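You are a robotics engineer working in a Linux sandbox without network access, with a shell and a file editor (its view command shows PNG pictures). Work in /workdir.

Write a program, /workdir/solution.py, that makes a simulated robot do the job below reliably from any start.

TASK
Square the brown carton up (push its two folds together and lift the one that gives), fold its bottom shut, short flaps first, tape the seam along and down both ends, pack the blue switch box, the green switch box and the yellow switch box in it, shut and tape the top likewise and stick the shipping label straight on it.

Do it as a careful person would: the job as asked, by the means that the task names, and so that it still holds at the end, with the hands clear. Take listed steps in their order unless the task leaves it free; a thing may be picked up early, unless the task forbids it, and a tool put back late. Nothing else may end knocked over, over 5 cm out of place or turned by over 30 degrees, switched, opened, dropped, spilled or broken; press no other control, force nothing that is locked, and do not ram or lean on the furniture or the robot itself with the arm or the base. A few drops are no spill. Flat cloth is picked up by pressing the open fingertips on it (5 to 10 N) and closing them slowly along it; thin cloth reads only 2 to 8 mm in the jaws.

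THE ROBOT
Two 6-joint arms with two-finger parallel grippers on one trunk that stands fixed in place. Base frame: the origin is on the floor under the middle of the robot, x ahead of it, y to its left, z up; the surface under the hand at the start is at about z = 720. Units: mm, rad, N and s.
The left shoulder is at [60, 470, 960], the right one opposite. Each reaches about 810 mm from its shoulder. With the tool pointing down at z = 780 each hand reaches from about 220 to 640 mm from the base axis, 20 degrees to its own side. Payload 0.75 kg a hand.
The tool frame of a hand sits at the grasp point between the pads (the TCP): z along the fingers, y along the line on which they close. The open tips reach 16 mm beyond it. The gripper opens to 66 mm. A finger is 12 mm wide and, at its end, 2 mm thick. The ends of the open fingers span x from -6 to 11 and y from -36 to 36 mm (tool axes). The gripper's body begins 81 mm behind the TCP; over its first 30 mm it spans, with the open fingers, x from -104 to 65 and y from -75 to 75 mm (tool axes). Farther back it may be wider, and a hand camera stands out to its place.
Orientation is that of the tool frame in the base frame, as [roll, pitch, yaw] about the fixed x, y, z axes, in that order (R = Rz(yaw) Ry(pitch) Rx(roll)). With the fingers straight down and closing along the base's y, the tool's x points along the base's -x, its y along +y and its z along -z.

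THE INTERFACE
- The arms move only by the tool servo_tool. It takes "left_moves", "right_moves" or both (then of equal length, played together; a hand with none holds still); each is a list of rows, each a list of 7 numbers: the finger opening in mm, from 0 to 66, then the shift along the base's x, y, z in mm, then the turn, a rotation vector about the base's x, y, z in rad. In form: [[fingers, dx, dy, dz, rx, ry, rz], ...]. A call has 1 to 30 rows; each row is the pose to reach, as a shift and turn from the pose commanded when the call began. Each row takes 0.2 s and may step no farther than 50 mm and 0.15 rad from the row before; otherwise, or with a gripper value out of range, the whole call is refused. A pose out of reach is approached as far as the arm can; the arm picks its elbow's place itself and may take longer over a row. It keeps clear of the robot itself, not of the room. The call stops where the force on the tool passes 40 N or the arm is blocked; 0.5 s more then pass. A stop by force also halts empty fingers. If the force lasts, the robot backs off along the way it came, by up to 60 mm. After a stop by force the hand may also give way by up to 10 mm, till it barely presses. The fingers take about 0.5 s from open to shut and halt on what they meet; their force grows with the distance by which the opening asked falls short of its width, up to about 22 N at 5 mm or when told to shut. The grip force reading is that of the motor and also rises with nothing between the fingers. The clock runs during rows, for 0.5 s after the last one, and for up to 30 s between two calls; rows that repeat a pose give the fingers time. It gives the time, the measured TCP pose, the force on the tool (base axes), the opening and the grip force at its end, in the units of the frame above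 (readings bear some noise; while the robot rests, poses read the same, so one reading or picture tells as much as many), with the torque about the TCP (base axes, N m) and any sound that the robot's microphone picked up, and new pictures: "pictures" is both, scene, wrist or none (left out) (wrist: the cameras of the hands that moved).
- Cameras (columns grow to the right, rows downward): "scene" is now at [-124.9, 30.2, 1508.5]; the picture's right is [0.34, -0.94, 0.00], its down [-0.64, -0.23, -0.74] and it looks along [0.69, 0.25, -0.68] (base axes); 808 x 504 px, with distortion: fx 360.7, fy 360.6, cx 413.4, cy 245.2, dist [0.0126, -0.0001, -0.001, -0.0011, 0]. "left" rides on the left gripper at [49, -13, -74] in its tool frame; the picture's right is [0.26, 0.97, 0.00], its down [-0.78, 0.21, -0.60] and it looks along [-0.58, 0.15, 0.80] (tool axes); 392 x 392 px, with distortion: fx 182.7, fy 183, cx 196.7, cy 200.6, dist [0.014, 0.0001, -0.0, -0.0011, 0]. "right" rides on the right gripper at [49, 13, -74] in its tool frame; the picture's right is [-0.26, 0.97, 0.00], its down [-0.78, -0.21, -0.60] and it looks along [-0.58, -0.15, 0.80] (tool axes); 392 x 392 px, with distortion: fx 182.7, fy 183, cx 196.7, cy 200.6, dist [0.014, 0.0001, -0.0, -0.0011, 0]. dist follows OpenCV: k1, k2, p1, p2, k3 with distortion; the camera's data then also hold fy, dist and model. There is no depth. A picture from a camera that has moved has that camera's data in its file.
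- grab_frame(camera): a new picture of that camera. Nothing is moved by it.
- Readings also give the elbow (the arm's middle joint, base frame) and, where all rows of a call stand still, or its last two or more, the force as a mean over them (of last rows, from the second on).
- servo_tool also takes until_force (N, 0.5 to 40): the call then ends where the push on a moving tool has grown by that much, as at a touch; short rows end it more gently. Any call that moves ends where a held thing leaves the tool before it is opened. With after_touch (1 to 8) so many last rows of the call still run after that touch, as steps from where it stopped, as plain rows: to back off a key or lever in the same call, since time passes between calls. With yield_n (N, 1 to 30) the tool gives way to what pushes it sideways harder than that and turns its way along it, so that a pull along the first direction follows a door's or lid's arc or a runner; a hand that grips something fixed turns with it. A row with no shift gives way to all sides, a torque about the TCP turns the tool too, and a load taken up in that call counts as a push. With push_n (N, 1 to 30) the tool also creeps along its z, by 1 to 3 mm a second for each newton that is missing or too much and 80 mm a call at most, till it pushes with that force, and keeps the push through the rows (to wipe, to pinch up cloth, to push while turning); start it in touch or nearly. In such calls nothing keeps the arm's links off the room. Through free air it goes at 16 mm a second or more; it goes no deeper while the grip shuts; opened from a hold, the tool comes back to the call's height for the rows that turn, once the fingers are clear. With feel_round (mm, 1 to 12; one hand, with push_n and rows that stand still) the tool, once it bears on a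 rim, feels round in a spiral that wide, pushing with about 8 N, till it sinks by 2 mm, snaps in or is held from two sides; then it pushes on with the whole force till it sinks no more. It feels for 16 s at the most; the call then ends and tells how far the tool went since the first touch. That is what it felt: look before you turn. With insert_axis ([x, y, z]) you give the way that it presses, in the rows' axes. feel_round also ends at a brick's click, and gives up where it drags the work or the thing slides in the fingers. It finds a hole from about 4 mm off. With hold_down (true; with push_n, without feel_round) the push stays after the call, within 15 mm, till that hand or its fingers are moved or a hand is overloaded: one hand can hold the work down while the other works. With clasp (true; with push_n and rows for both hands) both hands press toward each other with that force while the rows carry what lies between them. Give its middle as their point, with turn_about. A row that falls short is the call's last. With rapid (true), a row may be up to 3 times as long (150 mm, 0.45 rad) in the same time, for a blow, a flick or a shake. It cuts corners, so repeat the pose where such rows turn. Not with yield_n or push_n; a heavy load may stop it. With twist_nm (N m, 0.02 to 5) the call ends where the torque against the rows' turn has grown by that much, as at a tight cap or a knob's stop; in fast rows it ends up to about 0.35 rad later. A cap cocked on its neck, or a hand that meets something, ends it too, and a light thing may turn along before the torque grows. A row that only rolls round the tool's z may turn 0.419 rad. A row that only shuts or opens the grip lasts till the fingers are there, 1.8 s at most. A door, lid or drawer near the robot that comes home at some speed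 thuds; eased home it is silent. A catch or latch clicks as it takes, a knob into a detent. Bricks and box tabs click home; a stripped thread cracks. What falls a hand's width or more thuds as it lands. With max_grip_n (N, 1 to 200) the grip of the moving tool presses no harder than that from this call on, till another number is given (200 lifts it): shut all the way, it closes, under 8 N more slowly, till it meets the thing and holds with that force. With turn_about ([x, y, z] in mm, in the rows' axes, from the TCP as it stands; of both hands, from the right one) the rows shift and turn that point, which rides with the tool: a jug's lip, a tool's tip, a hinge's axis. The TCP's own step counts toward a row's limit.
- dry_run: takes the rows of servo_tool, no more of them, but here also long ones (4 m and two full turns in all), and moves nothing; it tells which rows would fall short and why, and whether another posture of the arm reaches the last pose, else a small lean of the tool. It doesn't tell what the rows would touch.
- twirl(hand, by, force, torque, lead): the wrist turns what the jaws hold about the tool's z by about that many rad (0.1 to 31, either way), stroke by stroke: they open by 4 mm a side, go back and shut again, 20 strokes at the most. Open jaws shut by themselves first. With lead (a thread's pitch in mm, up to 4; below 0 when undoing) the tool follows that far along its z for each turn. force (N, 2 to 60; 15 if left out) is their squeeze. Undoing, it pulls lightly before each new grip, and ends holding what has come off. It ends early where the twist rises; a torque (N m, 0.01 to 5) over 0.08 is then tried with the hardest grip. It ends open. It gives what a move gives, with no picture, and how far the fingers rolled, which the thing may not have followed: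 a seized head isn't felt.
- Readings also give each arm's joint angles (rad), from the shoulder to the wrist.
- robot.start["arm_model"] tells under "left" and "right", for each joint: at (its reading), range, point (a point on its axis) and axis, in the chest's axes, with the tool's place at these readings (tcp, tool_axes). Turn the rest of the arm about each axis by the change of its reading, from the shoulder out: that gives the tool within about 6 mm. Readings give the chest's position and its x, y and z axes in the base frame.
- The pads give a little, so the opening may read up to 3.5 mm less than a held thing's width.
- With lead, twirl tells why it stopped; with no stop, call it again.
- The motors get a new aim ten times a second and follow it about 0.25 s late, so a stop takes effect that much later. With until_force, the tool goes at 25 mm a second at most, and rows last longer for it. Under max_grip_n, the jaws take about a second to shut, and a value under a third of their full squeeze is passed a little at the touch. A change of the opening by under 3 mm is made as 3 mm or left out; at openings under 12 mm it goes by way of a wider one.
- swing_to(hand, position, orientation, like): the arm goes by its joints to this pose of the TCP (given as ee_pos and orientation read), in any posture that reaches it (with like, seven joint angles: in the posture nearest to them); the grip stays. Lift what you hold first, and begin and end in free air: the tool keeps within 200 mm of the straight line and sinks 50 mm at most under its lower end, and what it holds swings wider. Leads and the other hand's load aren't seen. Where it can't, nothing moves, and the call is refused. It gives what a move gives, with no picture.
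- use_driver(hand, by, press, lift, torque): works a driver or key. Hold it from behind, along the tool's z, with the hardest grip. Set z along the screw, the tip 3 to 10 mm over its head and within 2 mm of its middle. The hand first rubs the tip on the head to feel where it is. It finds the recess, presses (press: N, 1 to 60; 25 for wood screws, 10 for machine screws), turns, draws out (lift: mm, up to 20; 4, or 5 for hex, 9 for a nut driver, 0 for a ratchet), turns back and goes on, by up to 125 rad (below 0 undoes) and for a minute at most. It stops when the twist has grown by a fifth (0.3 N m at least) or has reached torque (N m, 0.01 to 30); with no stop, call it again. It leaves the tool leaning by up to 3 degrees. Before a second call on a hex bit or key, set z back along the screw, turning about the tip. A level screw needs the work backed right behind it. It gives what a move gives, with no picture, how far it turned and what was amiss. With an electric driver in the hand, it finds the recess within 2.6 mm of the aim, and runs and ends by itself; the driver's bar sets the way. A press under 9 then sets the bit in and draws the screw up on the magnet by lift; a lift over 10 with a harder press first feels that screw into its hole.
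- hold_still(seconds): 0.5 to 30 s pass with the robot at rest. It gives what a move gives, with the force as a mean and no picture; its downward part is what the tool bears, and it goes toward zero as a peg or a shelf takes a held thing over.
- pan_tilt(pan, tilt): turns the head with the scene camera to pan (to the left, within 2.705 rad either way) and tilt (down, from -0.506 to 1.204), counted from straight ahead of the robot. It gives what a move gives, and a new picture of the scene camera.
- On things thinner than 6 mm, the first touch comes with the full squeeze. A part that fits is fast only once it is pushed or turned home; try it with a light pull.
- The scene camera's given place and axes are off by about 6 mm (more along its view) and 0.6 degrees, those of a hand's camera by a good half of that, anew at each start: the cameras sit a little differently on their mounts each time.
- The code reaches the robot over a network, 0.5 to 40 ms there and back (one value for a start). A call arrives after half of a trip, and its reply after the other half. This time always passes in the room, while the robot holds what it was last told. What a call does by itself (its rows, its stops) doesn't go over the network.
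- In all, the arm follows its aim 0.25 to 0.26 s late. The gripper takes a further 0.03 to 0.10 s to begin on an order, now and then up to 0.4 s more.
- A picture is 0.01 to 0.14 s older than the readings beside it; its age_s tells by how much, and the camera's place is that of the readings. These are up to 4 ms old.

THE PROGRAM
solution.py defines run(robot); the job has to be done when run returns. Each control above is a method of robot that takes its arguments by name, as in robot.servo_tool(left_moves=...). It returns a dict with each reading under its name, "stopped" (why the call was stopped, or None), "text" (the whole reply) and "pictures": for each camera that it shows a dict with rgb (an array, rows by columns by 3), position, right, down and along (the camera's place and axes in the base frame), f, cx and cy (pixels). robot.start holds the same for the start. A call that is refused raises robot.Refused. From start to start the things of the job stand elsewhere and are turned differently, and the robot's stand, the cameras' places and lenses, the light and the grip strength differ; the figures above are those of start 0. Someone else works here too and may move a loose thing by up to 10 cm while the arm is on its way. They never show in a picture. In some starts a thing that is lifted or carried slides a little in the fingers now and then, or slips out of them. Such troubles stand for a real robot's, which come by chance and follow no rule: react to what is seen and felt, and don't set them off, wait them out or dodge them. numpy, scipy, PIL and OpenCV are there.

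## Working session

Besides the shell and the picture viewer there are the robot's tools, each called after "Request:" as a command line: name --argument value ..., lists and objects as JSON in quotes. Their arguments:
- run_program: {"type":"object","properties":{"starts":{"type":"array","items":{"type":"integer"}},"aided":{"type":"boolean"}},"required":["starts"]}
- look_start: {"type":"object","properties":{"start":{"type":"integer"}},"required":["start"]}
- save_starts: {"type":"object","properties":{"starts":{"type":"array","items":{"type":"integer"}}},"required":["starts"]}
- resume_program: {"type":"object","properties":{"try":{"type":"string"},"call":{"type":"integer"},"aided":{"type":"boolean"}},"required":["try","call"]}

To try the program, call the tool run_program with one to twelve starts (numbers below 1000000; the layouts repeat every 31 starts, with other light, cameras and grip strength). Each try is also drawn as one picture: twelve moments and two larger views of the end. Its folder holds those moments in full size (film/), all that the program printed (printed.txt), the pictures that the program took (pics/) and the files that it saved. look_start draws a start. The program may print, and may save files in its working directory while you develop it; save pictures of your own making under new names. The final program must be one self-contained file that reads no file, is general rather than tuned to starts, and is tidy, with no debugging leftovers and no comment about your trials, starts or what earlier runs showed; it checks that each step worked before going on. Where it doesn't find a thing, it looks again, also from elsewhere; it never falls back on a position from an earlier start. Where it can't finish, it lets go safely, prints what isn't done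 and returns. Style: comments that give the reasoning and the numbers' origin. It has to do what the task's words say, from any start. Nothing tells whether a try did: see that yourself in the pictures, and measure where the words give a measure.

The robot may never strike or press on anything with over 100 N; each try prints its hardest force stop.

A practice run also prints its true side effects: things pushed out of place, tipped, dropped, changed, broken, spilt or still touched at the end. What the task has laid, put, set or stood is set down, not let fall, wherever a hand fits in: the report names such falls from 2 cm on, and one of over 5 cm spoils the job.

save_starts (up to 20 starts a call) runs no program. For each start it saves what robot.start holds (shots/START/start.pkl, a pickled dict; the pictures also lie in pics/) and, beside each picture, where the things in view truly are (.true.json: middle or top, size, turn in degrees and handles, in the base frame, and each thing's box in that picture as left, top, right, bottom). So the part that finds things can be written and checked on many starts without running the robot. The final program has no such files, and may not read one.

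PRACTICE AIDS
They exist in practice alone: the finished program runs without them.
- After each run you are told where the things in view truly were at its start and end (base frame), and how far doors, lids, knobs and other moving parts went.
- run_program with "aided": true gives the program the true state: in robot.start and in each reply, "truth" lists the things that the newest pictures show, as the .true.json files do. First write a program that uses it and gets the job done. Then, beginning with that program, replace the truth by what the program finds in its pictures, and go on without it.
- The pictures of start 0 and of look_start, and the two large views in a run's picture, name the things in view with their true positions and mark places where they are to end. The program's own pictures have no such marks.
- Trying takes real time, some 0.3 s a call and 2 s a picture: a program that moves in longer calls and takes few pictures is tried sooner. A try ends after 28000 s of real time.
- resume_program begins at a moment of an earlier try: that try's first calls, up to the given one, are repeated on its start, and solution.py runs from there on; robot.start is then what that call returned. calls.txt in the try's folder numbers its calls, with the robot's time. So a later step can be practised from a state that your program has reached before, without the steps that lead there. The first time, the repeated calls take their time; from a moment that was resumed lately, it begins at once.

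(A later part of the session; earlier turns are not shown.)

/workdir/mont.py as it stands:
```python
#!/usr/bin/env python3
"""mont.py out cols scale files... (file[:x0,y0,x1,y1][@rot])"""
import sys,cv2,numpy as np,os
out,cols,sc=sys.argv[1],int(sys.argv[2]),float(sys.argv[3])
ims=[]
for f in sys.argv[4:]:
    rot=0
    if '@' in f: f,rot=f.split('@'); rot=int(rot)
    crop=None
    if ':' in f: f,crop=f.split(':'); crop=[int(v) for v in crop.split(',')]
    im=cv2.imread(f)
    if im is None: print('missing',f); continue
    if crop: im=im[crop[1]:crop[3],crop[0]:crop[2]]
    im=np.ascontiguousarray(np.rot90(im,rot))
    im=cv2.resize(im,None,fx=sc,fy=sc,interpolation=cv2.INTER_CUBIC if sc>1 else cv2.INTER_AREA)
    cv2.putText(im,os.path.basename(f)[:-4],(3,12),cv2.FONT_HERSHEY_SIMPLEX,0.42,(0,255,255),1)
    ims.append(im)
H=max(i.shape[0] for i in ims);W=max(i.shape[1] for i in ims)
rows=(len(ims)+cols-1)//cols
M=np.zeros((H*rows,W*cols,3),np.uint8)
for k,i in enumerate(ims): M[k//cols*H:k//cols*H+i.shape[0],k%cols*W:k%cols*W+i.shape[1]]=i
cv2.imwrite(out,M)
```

View /workdir/runs/082_start22/film.png

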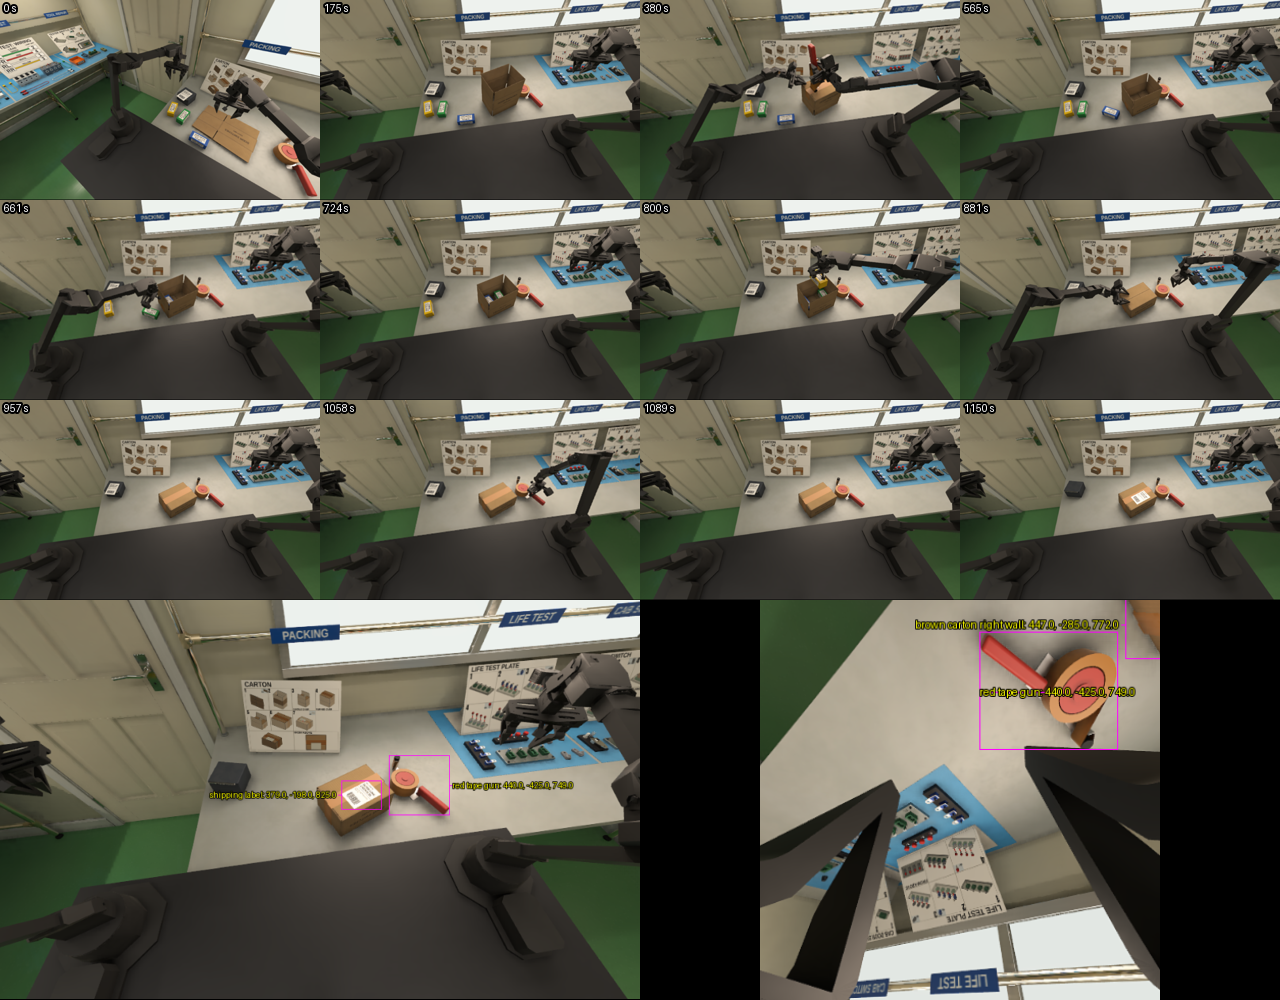

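```bash
cd /workdir; ls; wc -l src/*; cat brief.sh show.sh; ls runs | tail -20
```

```text
brief.sh
build.py
dev
go.sh
mont.py
old
pics
runs
shots
show.sh
simall.sh
solution.py
src
start0
sub.py
summ.py
v
   144 src/a_geom.py
   207 src/b_arm.py
   205 src/c_vision.py
   101 src/d_things.py
   174 src/e_find.py
   102 src/f_travel.py
   109 src/g_survey.py
   143 src/h_job.py
   126 src/i_square.py
    84 src/j_shut.py
   191 src/k_tape.py
    46 src/l_turn.py
   205 src/m_pack.py
   104 src/n_label.py
   147 src/o_room.py
   145 src/p_run.py
  2233 total
#!/bin/bash
# brief.sh RUN : the gist of each log
for d in /workdir/runs/$1*; do echo "--- $(basename $d)"; grep -E "${G:-STEP|TROUBLE|GAVE|survey|room|slide|shift|pinch|tape |home|inside|label \[|calls|line [0-9]|Error|heard.*(thud|crack)|tight}" $d/log.txt | sed 's/array//g;s/  */ /g;s/== STEP \([0-9]\).* call/S\1@/' | cut -c1-${W:-110} | tr '\n' '|' | cut -c1-${C:-2500}; echo; done
#!/bin/bash
# show.sh RUN [cols scale crop] : log + montage of scene pictures
d=$(ls -d /workdir/runs/$1* | head -1); cut -c1-${W:-175} $d/log.txt | tail -${N:-60}
python3 /workdir/mont.py /workdir/v/a.png ${2:-4} ${3:-1} $(ls $d/c*_scene.png | tail -${M:-12} | sed "s/\$/:${4:-180,100,620,400}/")
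070_start1
071_start1
072_start1
073_start1
074_start1
075_start1
076_start1
077_start12
077_start19
077_start22
077_start9
078_start12
078_start19
078_start22
078_start9
079_start9
080_start9
081_start22
082_start19
082_start22
```

```bash
cd /workdir; cat src/k_tape.py
```

```text
# ----------------------------------------------------------------------------------------------
# Taping.  The tape sticks where the roller presses on the seam, and parts when the gun is drawn off.
# ----------------------------------------------------------------------------------------------
# The hand in the gun's frame: the pads flat on the handle, near the roll so that the weight twists least.
GUN_GRIP = (vec(-79, -26.3, 32), aim(0, 90, 180))
GUN_MASS, GUN_CENTRE = 0.42, vec(-31, -17, 28)     # from the motors' torques with the gun in hand
GUN_BALLS = np.array([(-168, -27, 27, 24), (-125, -27, 27, 24), (68, -45, 28, 40), (100, -55, 28, 33),
                      *[(*(28 * level(k * np.pi / 3) + 28 * Z), 37) for k in range(6)]], float)
HANDLE_END = block("red", (20, 19, 26), (-177, -26.3, 30))     # the rest of it is mirrored in the fingers
# The roller's way: place along the carton, height over the creases, the gun's lean, and newtons
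# toward the left and downward: 7 or 8 to press, and 1.5 against the roller's drag.  The lean
# follows the pressing, so that little twist comes on the grip, as far as it can without the roll
# touching the bench or the carton.  The soft arm would hang on a corner, so the roller goes
# right past each one before it presses the next face.
END, TOP, TAIL = LENGTH / 2 + CARD + ROLLER_RADIUS, CARD / 2 + ROLLER_RADIUS, 40.0
COMING = ((END + 45, -10, 54), (END + 40, -TAIL, 54), (END + 8, -TAIL, 54))
UP_THE_END = ((END, -TAIL, 54, 3, 0), (END, -TAIL, 54, 8, 0), (END, -TAIL + 8, 54, 8, -1.5), (END, -2, 54, 8, -1.5),
              (END, TOP + 2, 42, 2, 0), (END - 22, TOP + 3, 8, 0, 0), (END - 32, TOP, -5, 1.5, 7), (0, TOP, -9, 1.5, 7))
DOWN_THE_END = ((-70, TOP, -12, 1.5, 7), (18 - END, TOP, -22, 1.5, 6), (-END - 4, 9, -50, 0, 0), (-END - 4, -5, -74, 0, 0),
                (-END, -7, -74, -8, 0), (-END, -22, -76, -8, 1.5), (-END, -TAIL - 8, -76, -8, 1.5))
LEAVING = ((-END - 25, -TAIL, -76), (-END - 50, 80, -50))
LOWEST_GRIP = 900.0                # the hand hangs 60 mm below this, over the robot's own table


def hold_gun(arm, held):
    p, R = held
    arm.point, arm.load = p + R @ ROLLER, (GUN_MASS, p + R @ GUN_CENTRE)
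    arm.held = moved(GUN_BALLS, held)
    return held


def gun_in_hand(job):
    """The gun's pose in the right tool's frame, as that hand's camera sees it."""
    arm, camera = job.right, job.rig.look("right")

    def pose(x):                           # it can slide and turn between the pads, and the fingers give
        return compose((vec(x[0], 0, x[1]), rot_y(x[2]) @ rot_z(x[3])), invert(GUN_GRIP))

    def scene(x):
        return [(camera, part.posed(compose(arm.pose, pose(x)))) for part in (GUN[1], HANDLE_END)]

    fit = Fit(scene, (0, 0, -4 * DEG, 0), (8, 4, 0.15, 0.05), (40, 28, 20, 15, 15), spacing=3)
    say('      gun',fit.x/(1,1,DEG,DEG),round(fit.share,2),len(fit.misses)/fit.expected,np.median(np.abs(fit.misses)))
    return hold_gun(arm, pose(fit.x))


def gun_grasp(arm, place, grip):
    """The hand's pose on a gun that lies there, turned a little if the wrist would be at its end."""
    grasp = compose(on_bench(place), grip)
    for turn in (0, 3, -3, 6, -6, 9, -9):
        pose = (grasp[0], rot_z(turn * DEG) @ grasp[1])
        if arm.plan([raised(pose, 120), pose])[1] > 0.03:
            return pose
    raise Failed("the tape gun's place is out of reach")


def take_gun(job):
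    """Lift the tape gun; False if it has gone."""
    arm = job.right
    place = job.places["gun"] = job.places["gun"] if "gun" in job.places else job.search("gun", arm)
    grasp = gun_grasp(arm, place, GUN_GRIP)
    job.begin({arm: [(*raised(grasp, 120), 50.0), grasp]})
    for height, speed, doubt in ((50, 150, 6), (0, 60, 2)):
        cameras = [job.rig.look(name) for name in ("right", "scene")[:1 + bool(height)]]
        place = Fit(lambda x: [(camera, part.posed(on_bench(x))) for camera in cameras for part in GUN],
                    place, (doubt, doubt, doubt / 80), (16, 10, 6, 4, 3), spacing=5).x
        say('   gun place',place/(1,1,DEG),[round(filled(cameras[0], part.posed(on_bench(place))),2) for part in GUN[:2]])
        if min(filled(cameras[0], part.posed(on_bench(place))) for part in GUN[:2]) < 0.6:
            break
        grasp = gun_grasp(arm, place, GUN_GRIP)
        job.move({arm: [raised(grasp, height)]}, speed)
    else:
        if arm.pose[0][2] < arm.target[0][2] + 7:      # else a finger stands on something
            job.rig.grip(arm, 0, rest=2)
    if not 15 < arm.width < 27:
        job.let_go(arm, 50.0)
        job.move({arm: [raised(grasp, 120)]})
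        job.note("gun", find_gun(job.rig.look("right")))
        return False
    if job.gun_home is None:
        job.gun_home = place
    del job.places["gun"]
    hold_gun(arm, invert(GUN_GRIP))
    job.back_off(arm, 100, 80)
    return True


def put_gun_back(job):
    arm = job.right
    down = gun_grasp(arm, job.gun_home, invert(gun_in_hand(job)))
    job.begin({arm: [raised(down, 120), down]})
    job.move({arm: [raised(down, 15)]})
    job.move({arm: [raised(down, 1)]}, 30, rest=1)
    job.let_go(arm, 50.0)
    job.places["gun"] = job.gun_home
    job.back_off(arm, -100 * arm.target[1][:, 2])
    job.note("gun", find_gun(job.rig.look("right")))


def gun_returned(job):
    """One step toward having the gun where it was found; True once it is seen there."""
    if job.right.load or ("gun" not in job.places or not gun_at_home(job)) and take_gun(job):
        put_gun_back(job)
    return "gun" in job.places and gun_at_home(job)


def gun_at_home(job):
    off = job.places["gun"] - job.gun_home
    say('   gun home',off[:2],wrap(off[2])/DEG)
    return norm(off[:2]) < 25 and abs(wrap(off[2])) < 15 * DEG


def rolling(carton, held, x, height, lean, *_):
    """The hand whose gun has its roller there."""
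    reach = (ROLLER - GUN_GRIP[0])[:2]
    rise = np.clip((LOWEST_GRIP - carton.at(x, 0, height)[2]) / norm(reach), -1, 1)
    lean = max(lean * DEG, heading(reach) - np.arccos(rise))
    front = -Z * np.cos(lean) - X * np.sin(lean)
    R = np.column_stack([front, np.cross(-Y, front), -Y])
    return compose(compose(carton.pose, (vec(x, 0, LONG_CREASE + height) - R @ ROLLER, R)), invert(held))


def steadying(carton, skew, height=0.0):
    """The left hand, shut, on the back flap beside the tape's way; skewed out of the gun's way."""
    return hand_at(carton.at(-88, 60, CARD / 2 + height), aim(carton.place[2] / DEG - skew, 25), 0.0, TIP_LOWEST)


def hold_down(job):
    """Press the left hand on the flaps again, unless it is still there."""
    path = [holding(job.carton, -95, 0, 50), holding(job.carton, -68, 0, 6), holding(job.carton, -68, 0)]
    if norm(job.left.target[0] - path[-1][0]) > 15:
        job.begin({job.left: path})
        job.move({job.left: path[1:2]}, 120)
        job.move({job.left: path[2:]}, 30, push={job.left: -HOLD * Z}, rest=1)


def run_tape(job, harder):
    """One pass of the gun, with the left hand holding the flaps before and after.  The tape is
    heard to rip off its roll every 40 mm and to snap where the roller loses the carton, so this
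    tells whether it went on in one piece."""
    left, right, sounds = job.left, job.right, job.rig.sounds
    job.begin({right: [rolling(job.carton, invert(GUN_GRIP), *stage) for stage in COMING + UP_THE_END + DOWN_THE_END + LEAVING]})
    held = gun_in_hand(job)
    carton, fit = refit([job.rig.look()], job.carton)
    say('   refit',carton.place/(1,1,DEG),fit.share)
    job.carton = carton = carton if fit.share > 0.3 else job.carton
    job.move({right: [rolling(carton, held, *stage) for stage in COMING]}, 80)

    def roll(stages):
        heard = len(sounds)
        for stage in stages:           # the left hand pushes back, or the light carton would slide or tip
            push = carton.pose[1] @ vec(-stage[3], 0, -stage[4]) * harder
            job.move({right: [rolling(carton, held, *stage)], left: [left.target]}, 50,
                     push={right: push, left: -0.6 * push * (1, 1, 0) - HOLD * Z})
            p,R=right.pose; say('      ',stage[:3],(p+R@right.point-carton.at(0,0,0))@carton.pose[1],right.force@carton.pose[1],(left.pose[0]-left.target[0])@carton.pose[1],sounds[heard:])
        return sounds[heard:].count("rip") >= 4 and "snap" not in sounds[heard:]

    if not roll(UP_THE_END):
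        job.move({right: [raised(right.target, 110)], left: [left.target]}, 100, push={left: -HOLD * Z})
        return False
    skew = next((skew for skew in (36, 33, 30, 27) if left.plan([left.target, steadying(carton, skew)])[1] > 0.02), 24)
    job.move({left: [holding(carton, -68, 0, 15), steadying(carton, skew, 25), steadying(carton, skew, 6)]}, 100)
    job.move({left: [steadying(carton, skew)]}, 30, push={left: -HOLD * Z}, rest=1)
    whole = roll(DOWN_THE_END)
    job.move({right: [rolling(carton, held, *stage) for stage in LEAVING], left: [left.target] * 2}, 100, push={left: -HOLD * Z})
    job.back_off(left, 40)
    return whole


def tape_contrast(camera, carton, line):
    """By how much, at the least, the seam's line is more orange than the card beside it at these
    places and heights.  Tape makes that 0.25 or more, bare card under 0.05."""
    points = np.array([[carton.at(x, y, height) for y in (-10, 0, 10, -50, -42, 42, 50)] for x, height in line])
    hue = camera.at("hue", points).sum(-1)
    say('   tape',camera.name,np.round(100*(np.median(hue[:, :3], 1) - np.median(hue[:, 3:], 1))))
    return (np.median(hue[:, :3], 1) - np.median(hue[:, 3:], 1)).min()


def taped(job):
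    """Does the head see tape all along the seam, and each hand down its end of the carton?"""
    job.park()
    carton = job.find_carton(within=40.0, turn=8)
    contrasts = [tape_contrast(job.rig.look(), carton, [(x, CARD / 2) for x in range(-100, 101, 20)])]
    for arm in job.rig.arms:
        s = -SIDE[arm.side]
        job.begin({arm: job.best(arm, [
            [hand_at(carton.at(s * (LENGTH / 2 + out), -4 * s * skew, 130), aim(carton.place[2] / DEG + 90 + 90 * s - skew, dip), OPEN, CAMERA_AT)]
            for out, dip in ((160, 60), (120, 70)) for skew in (0, 12, -12, 25, -25)])})
        contrasts.append(tape_contrast(job.rig.look(arm.side), carton, [(s * (LENGTH / 2 + CARD), -down) for down in (8, 16, 24, 32)]))
        job.park(arm)
    return min(contrasts) > 0.12
```

```bash
cd /workdir; cat src/b_arm.py src/f_travel.py src/h_job.py
```

```text
# The joints are springs with dry friction.  Both were measured from commanded against read
# angles in free air; the link masses (kg) are those that explain the sag.
GIVE = vec(11.5, 5.0, 4.2, 11.0, 6.0, 85.0) * 1e-3     # rad for each N m
STICK = vec(1.5, 3.5, 7.0, 3.5, 3.5, 3.0) * 1e-3       # rad by which a moving joint trails
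STICK_PER_NM = vec(0, 2.9, 0, 0, 0, 0) * 1e-3
OPEN = 66.0


class Failed(Exception):
    """A step did not work and cannot be put right."""


class Jammed(Failed):
    """A hand met something that it should not have, or lost what it held."""


class Arm:
    """One arm, in true coordinates: the readings' errors are constant joint offsets, which the
    survey finds, and sag and friction are added to each command beforehand."""

    def __init__(self, rig, side):
        self.rig, self.side = rig, side
        self.offset = np.zeros(6)          # true joint angles less those read
        self.mount = np.zeros(6)           # true camera place less the given one, tool frame
        self.goal = self.read()            # true joint angles last aimed at
        self.sent = forward(side, self.goal)   # the pose that the controller holds
        self.sense = np.zeros(6)           # which way each joint last moved, -1 to 1
        self.opening = OPEN
        self.unload()

    def unload(self):
        self.point = TIP                   # where the tool pushes, tool frame
        self.load = None                   # (kg, centre in the tool frame) of a held thing
        self.held = ()                     # balls round that thing, tool frame

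    def read(self):
        return np.delete(np.array(self.rig.reading[self.side + "_joint angles"], float), 2)

    @property
    def pose(self):
        return forward(self.side, self.read() + self.offset)

    @property
    def target(self):
        return forward(self.side, self.goal)

    @property
    def tip(self):
        p, R = self.pose
        return p + R @ TIP

    @property
    def force(self):
        return np.array(self.rig.reading[self.side + "_ft_force"], float)

    @property
    def width(self):
        return float(self.rig.reading[self.side + "_grip_width"])

    def command(self, q, sense, push):
        """The pose to ask for so that the joints come to q and the tool pushes with `push`."""
        p, R, points, axes = chain(self.side, q)
        weights = [(0.25, 0.3 * points[1] + 0.7 * points[2], 2), (0.33, 0.4 * points[2] + 0.6 * points[3], 3),
                   (0.48, points[3] + R @ vec(-10, 0, 90), 6)]
        if self.load:
            weights.append((self.load[0], p + R @ self.load[1], 6))
        torque = np.zeros(6)
        for kg, centre, joints in weights:
            torque[:joints] += (np.cross(centre - points, -9.81 * kg * Z) * axes).sum(1)[:joints] / 1000
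        pushing = (np.cross(p + R @ self.point - points, push) * axes).sum(1) / 1000
        lead = (STICK + STICK_PER_NM * np.abs(torque)) * sense + GIVE * (pushing - torque)
        return forward(self.side, np.clip(q - self.offset + lead, JOINT_LOW + 0.003, JOINT_HIGH - 0.003))

    def solve(self, p, R, near=None):
        q = inverse(self.side, np.asarray(p, float), R, self.goal if near is None else near)
        if q is None or joint_room(q - self.offset) < 0:
            raise Failed(f"the {self.side} hand cannot reach {np.round(p)}")
        return q

    def plan(self, poses):
        """Joint angles for the first pose, in the wrist posture from which all of them can be
        followed with the most room to spare, and that room."""
        first = inverse(self.side, *poses[0][:2])
        if first is None:
            return None, -1.0
        options = []
        for start in (first, flipped(first)):
            q, room = start, joint_room(start - self.offset)
            for (p, R, *_), (p2, R2, *_) in zip(poses, poses[1:]):
                turn = to_rotvec(R2 @ R.T)
                count = 1 + int(max(norm(p2 - p) / 15, norm(turn) / 0.06))
                for k in np.arange(1, count + 1) / count:
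                    q, before = inverse(self.side, p + (p2 - p) * k, from_rotvec(turn * k) @ R, q), q
                    if q is None:
                        return None, -1.0
                    room = min(room, joint_room(q - self.offset), 0.9 - np.abs(q - before).max())
            options.append((min(room, 0.25) - 0.002 * np.abs(start - self.goal).sum(), start, room))
        return max(options, key=lambda option: option[0])[1:]


class Rig:
    """The robot: both arms, played together, and the cameras."""

    def __init__(self, robot):
        self.robot, self.reading = robot, robot.start
        self.left, self.right = Arm(self, "left"), Arm(self, "right")
        self.arms = (self.left, self.right)
        self.head = np.zeros(6)            # true place of the scene camera less the given one
        self.sounds = []                   # all that the microphone has picked up

    def call(self, name, **arguments):
        reply = getattr(self.robot, name)(**arguments)
        if "left_joint angles" in reply:
            self.reading = reply
        self.sounds += (reply.get("heard") or "").replace(",", " ").split()
        return reply

    def play(self, rows, push=None, rest=0, **options):
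        """Play rows of (joint angles, opening), as many for each arm.  False if the robot stopped."""
        plans = {}
        for arm, steps in rows.items():
            force = np.zeros(3) if push is None else np.asarray(push.get(arm, np.zeros(3)), float)
            q_before, sense, plans[arm] = arm.goal, arm.sense, []
            for q, opening in list(steps) + [steps[-1]] * rest:
                sense = np.clip(sense + (q - q_before) / 0.002, -1, 1)
                plans[arm].append((q, opening, sense, arm.command(q, sense, force)))
                q_before = q
        plans = self._within_step_limits(plans)
        count = len(next(iter(plans.values())))
        for first in range(0, count, 30):
            moves = {arm.side + "_moves": [
                [float(opening), *map(float, p - arm.sent[0]), *map(float, to_rotvec(R @ arm.sent[1].T))]
                for _, opening, _, (p, R) in plan[first:first + 30]] for arm, plan in plans.items()}
            stopped = self.call("servo_tool", **moves, **options)["stopped"]
            for arm, plan in plans.items():
                arm.goal, arm.opening, arm.sense, arm.sent = plan[first:first + 30][-1]
                if stopped:
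                    arm.goal, arm.sent = arm.read() + arm.offset, forward(arm.side, arm.read())
                    arm.sense = np.zeros(6)
            for arm in self.arms:
                if arm.load and arm.width < 8:
                    arm.unload()
                    raise Jammed(f"the {arm.side} hand has lost what it held")
            if stopped:
                return False
        return True

    @staticmethod
    def _within_step_limits(plans):
        """Split any row that the added corrections made longer than servo_tool allows."""
        result = {arm: [] for arm in plans}
        before = {arm: arm.sent for arm in plans}
        for row in zip(*plans.values()):
            steps = {arm: (entry[3][0] - before[arm][0], to_rotvec(entry[3][1] @ before[arm][1].T))
                     for arm, entry in zip(plans, row)}
            parts = 1 + int(max(max(norm(d) / 48, norm(v) / 0.14) for d, v in steps.values()))
            for arm, entry in zip(plans, row):
                (p, R), (d, v) = before[arm], steps[arm]
                result[arm] += [(*entry[:3], (p + d * k / parts, from_rotvec(v * k / parts) @ R))
                                for k in range(1, parts + 1)]
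                before[arm] = entry[3]
        return result

    def move(self, paths, speed=150.0, **options):
        """Straight lines through poses, or (point, rotation, opening), as many for each arm."""
        rows = {arm: [] for arm in paths}
        now = {arm: (*arm.target, arm.opening, arm.goal) for arm in paths}
        for stage in zip(*paths.values()):
            legs = {arm: (np.asarray(to[0], float) - now[arm][0], to_rotvec(to[1] @ now[arm][1].T))
                    for arm, to in zip(paths, stage)}
            # A row lasts 0.2 s; a turn counts as the way of a point 250 mm from its axis.
            count = max(1, *(int(np.ceil(max(norm(d), 250 * norm(v)) / (0.2 * speed) - 0.01))
                             for d, v in legs.values()))
            for arm, to in zip(paths, stage):
                (p, R, opening, q), (d, v) = now[arm], legs[arm]
                opening = to[2] if len(to) > 2 else opening
                for k in range(1, count + 1):
                    q = arm.solve(p + d * k / count, from_rotvec(v * k / count) @ R, q)
                    rows[arm].append((q, opening))
                now[arm] = (p + d, to[1], opening, q)
        return self.play(rows, **options)

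    def swing(self, goals, **options):
        """Go by the joints to these angles: the way for large changes of posture."""
        count = 1
        for arm, q in goals.items():
            way = [forward(arm.side, arm.goal + (q - arm.goal) * k / 8) for k in range(9)]
            count = max(count, *(int(np.ceil(8 * max(norm(b[0] - a[0]) / 42, norm(to_rotvec(b[1] @ a[1].T)) / 0.13)))
                                 for a, b in zip(way, way[1:])), int(np.abs(q - arm.goal).max() / 0.15))
        return self.play({arm: [(arm.goal + (q - arm.goal) * k / count, arm.opening) for k in range(1, count + 1)]
                          for arm, q in goals.items()}, **options)

    def grip(self, arm, opening, **options):
        return self.play({arm: [(arm.goal, opening)]}, **options)

    def resync(self, arm):
        """servo_tool's rows count from a pose that it does not tell; swing_to sets that pose."""
        p, R = arm.command(arm.goal, arm.sense, np.zeros(3))
        self.call("swing_to", hand=arm.side, position=[float(v) for v in p],
                  orientation=[float(v) for v in Rotation.from_matrix(R).as_euler("xyz")],
                  like=[float(v) for v in np.insert(arm.goal - arm.offset, 2, 0)])
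        arm.sent = (p, R)

    def look(self, name="scene"):
        """A new picture, with its camera where it truly is."""
        picture = self.call("grab_frame", camera=name)["pictures"][name]
        return Camera(picture, self, name)
# ----------------------------------------------------------------------------------------------
# Getting about without touching anything.  An arm is a set of balls.
# ----------------------------------------------------------------------------------------------
PARKED = vec(-0.35, -0.45, 1.95, 0, 1.45, 0)       # drawn back and turned out, off the head's view
MARGIN = 25.0                                      # a swinging arm is up to 15 mm off its way
# Tool x, y, z and radius, from side views of a hand: wrist, motor, mount, rail, camera.
HAND_BALLS = np.array([(0, 0, -195, 42), (0, 0, -155, 42), (-12, 0, -115, 40), (-55, 0, -128, 26), (-90, 0, -122, 36),
                       *[(0, y, -87, 27) for y in (-58, -30, 0, 30, 58)], (52, 0, -87, 22)], float)
FINGER_BALLS = np.array([(3, 0, 11, 6), (1, 5, -3, 11), (-1, 10, -22, 17), (-12, 15, -50, 20), (12, 15, -50, 20)], float)


def moved(balls, pose):
    return np.column_stack([pose[0] + balls[:, :3] @ pose[1].T, balls[:, 3]])


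def placed(balls, *places):
    return np.vstack([moved(balls, on_bench(place)) for place in places])


def hand_balls(pose, opening, held=()):
    finger = FINGER_BALLS + (0, opening / 2, 0, 0)
    return moved(np.vstack([HAND_BALLS, finger, finger * (1, -1, 1, 1), *held]), pose)


def arm_balls(arm, q, opening=None):
    p, R, points, _ = chain(arm.side, q)
    forearm = np.column_stack([np.linspace(points[2], points[3], 6)[:5], np.full(5, 45)])
    return np.vstack([hand_balls((p, R), arm.opening if opening is None else opening, arm.held), forearm])


def clearance(balls, shape):
    return float((shape.distance(balls[:, :3]) - balls[:, 3]).min())


def gap_between(a, b):
    return float((np.linalg.norm(a[:, None, :3] - b[None, :, :3], axis=-1) - a[:, None, 3] - b[None, :, 3]).min())


def hand_at(point, R, opening=None, local=TIP):
    """The pose, and opening if any, that brings this point of the tool to that point."""
    pose = (np.asarray(point, float) - R @ local, R)
    return pose if opening is None else (*pose, opening)


def raised(pose, by):
    """The pose shifted by a vector, or upward by a number."""
    return (pose[0] + (by * Z if np.isscalar(by) else by), *pose[1:])


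def route(arm, goal, obstacles):
    """Postures that lead to the goal by clear swings: the shortest way through a few that lie
    above its two ends, or that have the arm drawn up."""
    other = next(a for a in arm.rig.arms if a is not arm)
    other_balls = arm_balls(other, other.goal)

    def room(q):
        balls = arm_balls(arm, q)
        return min(clearance(balls, obstacles), gap_between(balls, other_balls))

    nodes = [arm.goal, goal]
    for end in (arm.goal, goal):
        p, R = forward(arm.side, end)
        inward = -level(heading(p - shoulder(arm.side)))
        shifts = (70 * Z, 150 * Z, 150 * Z + 100 * inward, 260 * Z + 100 * inward, 40 * Z - 80 * R[:, 2])
        nodes += [inverse(arm.side, p + shift, R, end) for shift in shifts]
        nodes += [np.r_[waist, bent, end[3:]] for waist in (end[0], 0.0) for bent in ((-0.35, 1.45), (-0.2, 0.9))]
    within = [np.clip(q, JOINT_LOW + 0.1, JOINT_HIGH - 0.1) for q in nodes[2:] + [PARKED] if q is not None]
    nodes = nodes[:2] + [q for q in within if room(q) > MARGIN]
    # An end that is itself close to something may be left or reached that closely.
    needs = [min(room(q), MARGIN) - 3 for q in nodes[:2]] + [MARGIN - 3] * (len(nodes) - 2)
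    queue, done = [(0.0, [0])], set()
    while queue:
        cost, way = heapq.heappop(queue)
        if way[-1] in done:
            continue
        if len(way) > 1:
            a, b = nodes[way[-2]], nodes[way[-1]]
            count = 2 + int(np.abs((b - a) * (2, 2, 1.5, 1, 1, 0.7)).max() / 0.08)
            if any(room(a + (b - a) * k / count) < min(MARGIN - 3, needs[way[-2]] + 3 * k - 3, needs[way[-1]] + 3 * (count - k) - 3)
                   for k in range(1, count)):
                continue
        if way[-1] == 1:
            return [nodes[n] for n in way[1:]]
        done.add(way[-1])
        for n, q in enumerate(nodes):
            if n not in done:
                heapq.heappush(queue, (cost + 0.3 + norm((q - nodes[way[-1]]) * (2, 2, 1.5, 1, 1, 0.7)), way + [n]))
    raise Failed(f"the {arm.side} arm finds no clear way")


def travel(arm, goal, obstacles):
    """Swing to these joint angles round everything in the way."""
    for _ in range(3):
        if np.abs(goal - arm.goal).max() < 1e-3:
            return
        for q in route(arm, goal, obstacles):
            # Through a straight wrist the robot may come out in the other posture; resync mends that.
            if not arm.rig.swing({arm: q}) or np.abs(arm.read() + arm.offset - q).max() > 0.3:
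                arm.rig.resync(arm)
                break
    if np.abs(goal - arm.goal).max() > 1e-3:
        raise Failed(f"the {arm.side} arm is blocked")
# ----------------------------------------------------------------------------------------------
# The state of the job, and what all its steps need.
# ----------------------------------------------------------------------------------------------
# Where the carton stands to be shut and taped: both hands reach all of it, each from its own end.
WORK = vec(420, -200, -70 * DEG)
AMPLE = 10.0       # mm of room that count as enough on a straight move


class Job:
    def __init__(self, rig):
        self.rig, self.left, self.right = rig, rig.left, rig.right
        self.carton = None
        self.places = {}                   # of the boxes, the "gun" and the "label", while on the bench
        self.gun_home = None

    def shapes(self, *left_out):
        """The loose things."""
        shapes = [bulk_of(name, place) for name, place in self.places.items() if name not in left_out]
        return shapes + ([] if "carton" in left_out else [self.carton.shape()])

    def things(self, *left_out):
        """All that an arm has to keep clear of."""
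        return joined(FURNITURE, *self.shapes(*left_out), *([] if "bench" in left_out else [BENCH_TOP]))

    def park(self, *arms):
        for arm in arms or (self.right, self.left):
            travel(arm, PARKED, self.things())

    def merit(self, arm, path, obstacles, first=0):
        """The room round the arm on this path, in mm, or that left in the joints if it is scarcer."""
        joints = arm.plan(path)[1]
        if joints <= 0:
            return -np.inf
        postures = [inverse(arm.side, *pose[:2]) for pose in path]
        balls = np.vstack([arm_balls(arm, q, *pose[2:]) for q, pose in zip(postures[first:], path[first:])])
        bend = min(q[4] for q in postures)                 # a straight wrist may flip over
        return min(80 * joints, 50 * bend, clearance(balls, obstacles))

    def best(self, arm, paths, *left_out):
        """The first of these paths that has ample room, or else the roomiest."""
        obstacles, merits = self.things(*left_out), []
        for path in paths:
            merits.append(self.merit(arm, path, obstacles))
            if merits[-1] > AMPLE:
                break
        return paths[int(np.argmax(merits))]

    def begin(self, paths):
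        """Bring each hand to the first pose of its path, in a posture that suits all of it."""
        postures = {arm: arm.plan(path) for arm, path in paths.items()}
        for arm, (q, room) in postures.items():
            if room < 0:
                raise Failed(f"the {arm.side} hand cannot reach its work")
        for arm, (q, _) in postures.items():
            travel(arm, q, self.things())
            if len(paths[arm][0]) > 2 and paths[arm][0][2] != arm.opening:
                self.rig.grip(arm, paths[arm][0][2])

    def move(self, paths, speed=150.0, **options):
        """A move in which nothing should stop the hands."""
        if not self.rig.move(paths, speed, **options):
            raise Jammed(f"a hand was stopped: {self.rig.reading['stopped']}")

    def back_off(self, arm, by, speed=120.0):
        self.move({arm: [raised(arm.target, by)]}, speed)

    def let_go(self, arm, opening=OPEN):
        arm.unload()
        self.rig.grip(arm, opening, rest=1)

    def withdraw(self, *arms):
        """After a mishap: get each hand away from what it is at, upward or backward as there is room."""
        obstacles = self.things()
        for arm in arms or (self.right, self.left):
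            if np.abs(arm.goal - PARKED).max() < 0.01:
                continue
            if not arm.load:
                self.let_go(arm, max(arm.opening, min(arm.width + 14, OPEN)))
            back = -arm.target[1][:, 2]
            paths = [[arm.target] + [raised(arm.target, k * way) for k in (0.3, 0.6, 1)]
                     for way in (150 * Z, 90 * back + 40 * Z, 70 * Z, 50 * back)]
            path = max(paths, key=lambda p: sum(self.merit(arm, [p[0], pose], obstacles, 1) for pose in p[1:]))
            if arm.plan(path)[1] > 0:
                self.rig.move({arm: path[1:]}, 80)
            self.rig.resync(arm)

    def note(self, name, place):
        """A thing was not where it was thought to be, but here; None if that is not known."""
        self.places.pop(name, None)
        if place is not None:
            self.places[name] = place

    def look_round(self, *arms):
        """With the arms out of the way, bring the places of the loose things up to date."""
        self.park(*arms)
        camera, carton = self.rig.look(), self.carton.shape()

        def hidden(name, place):           # partly behind the carton, a thing seems to lie elsewhere
            shape = bulk_of(name, place)
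            return (carton.depth(camera.p, shape.points(*shape.outline(camera, 25)[:2]) - camera.p) < 1).mean() > 0.15

        for name, known in self.places.items():
            place = find_thing(camera, name)
            if place is not None and not (hidden(name, known) and hidden(name, place)):
                self.places[name] = place
        return camera

    def search(self, name, *arms):
        """The place of a loose thing: as the head sees it, or else one of these hands from over the bench."""
        self.park(*arms)
        place = find_thing(self.rig.look(), name)
        for arm, spot in ((self.right, (450, -480)), (self.left, (450, 170)), (self.right, (620, -280)), (self.left, (580, 0))):
            if place is None and arm in (arms or self.rig.arms):
                spot = vec(*spot, BENCH)
                self.begin({arm: [viewing(spot, aim(heading(spot - shoulder(arm.side)) / DEG, 105), 400)]})
                place = find_thing(self.rig.look(arm.side), name)
                self.park(arm)
        if place is None:
            raise Failed(f"the {name} is not to be found")
        return place

    def find_carton(self, **unknown):
        """Look for the carton as it should now be, first with the arms where they are."""
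        for attempt in range(3):
            if attempt:
                self.park()
            if attempt == 2:
                unknown.update(within=220.0, turn=88)
            found = find_carton(self.rig.look(), self.carton, **unknown)
            if found:
                self.carton = found
                return found
        raise Failed("the carton is not to be seen as it should be")

    def carton_stayed(self):
        """With the hands about to touch it: is the carton still where it was seen?"""
        found, fit = refit([self.rig.look()], self.carton)
        return fit.share > 0.25 and norm((found.place - self.carton.place) * (1, 1, 130)) < 6


def together(*stages):
    """Paths for both hands from stages that each give a pose for both."""
    return {arm: [stage[arm] for stage in stages] for arm in stages[0]}
```

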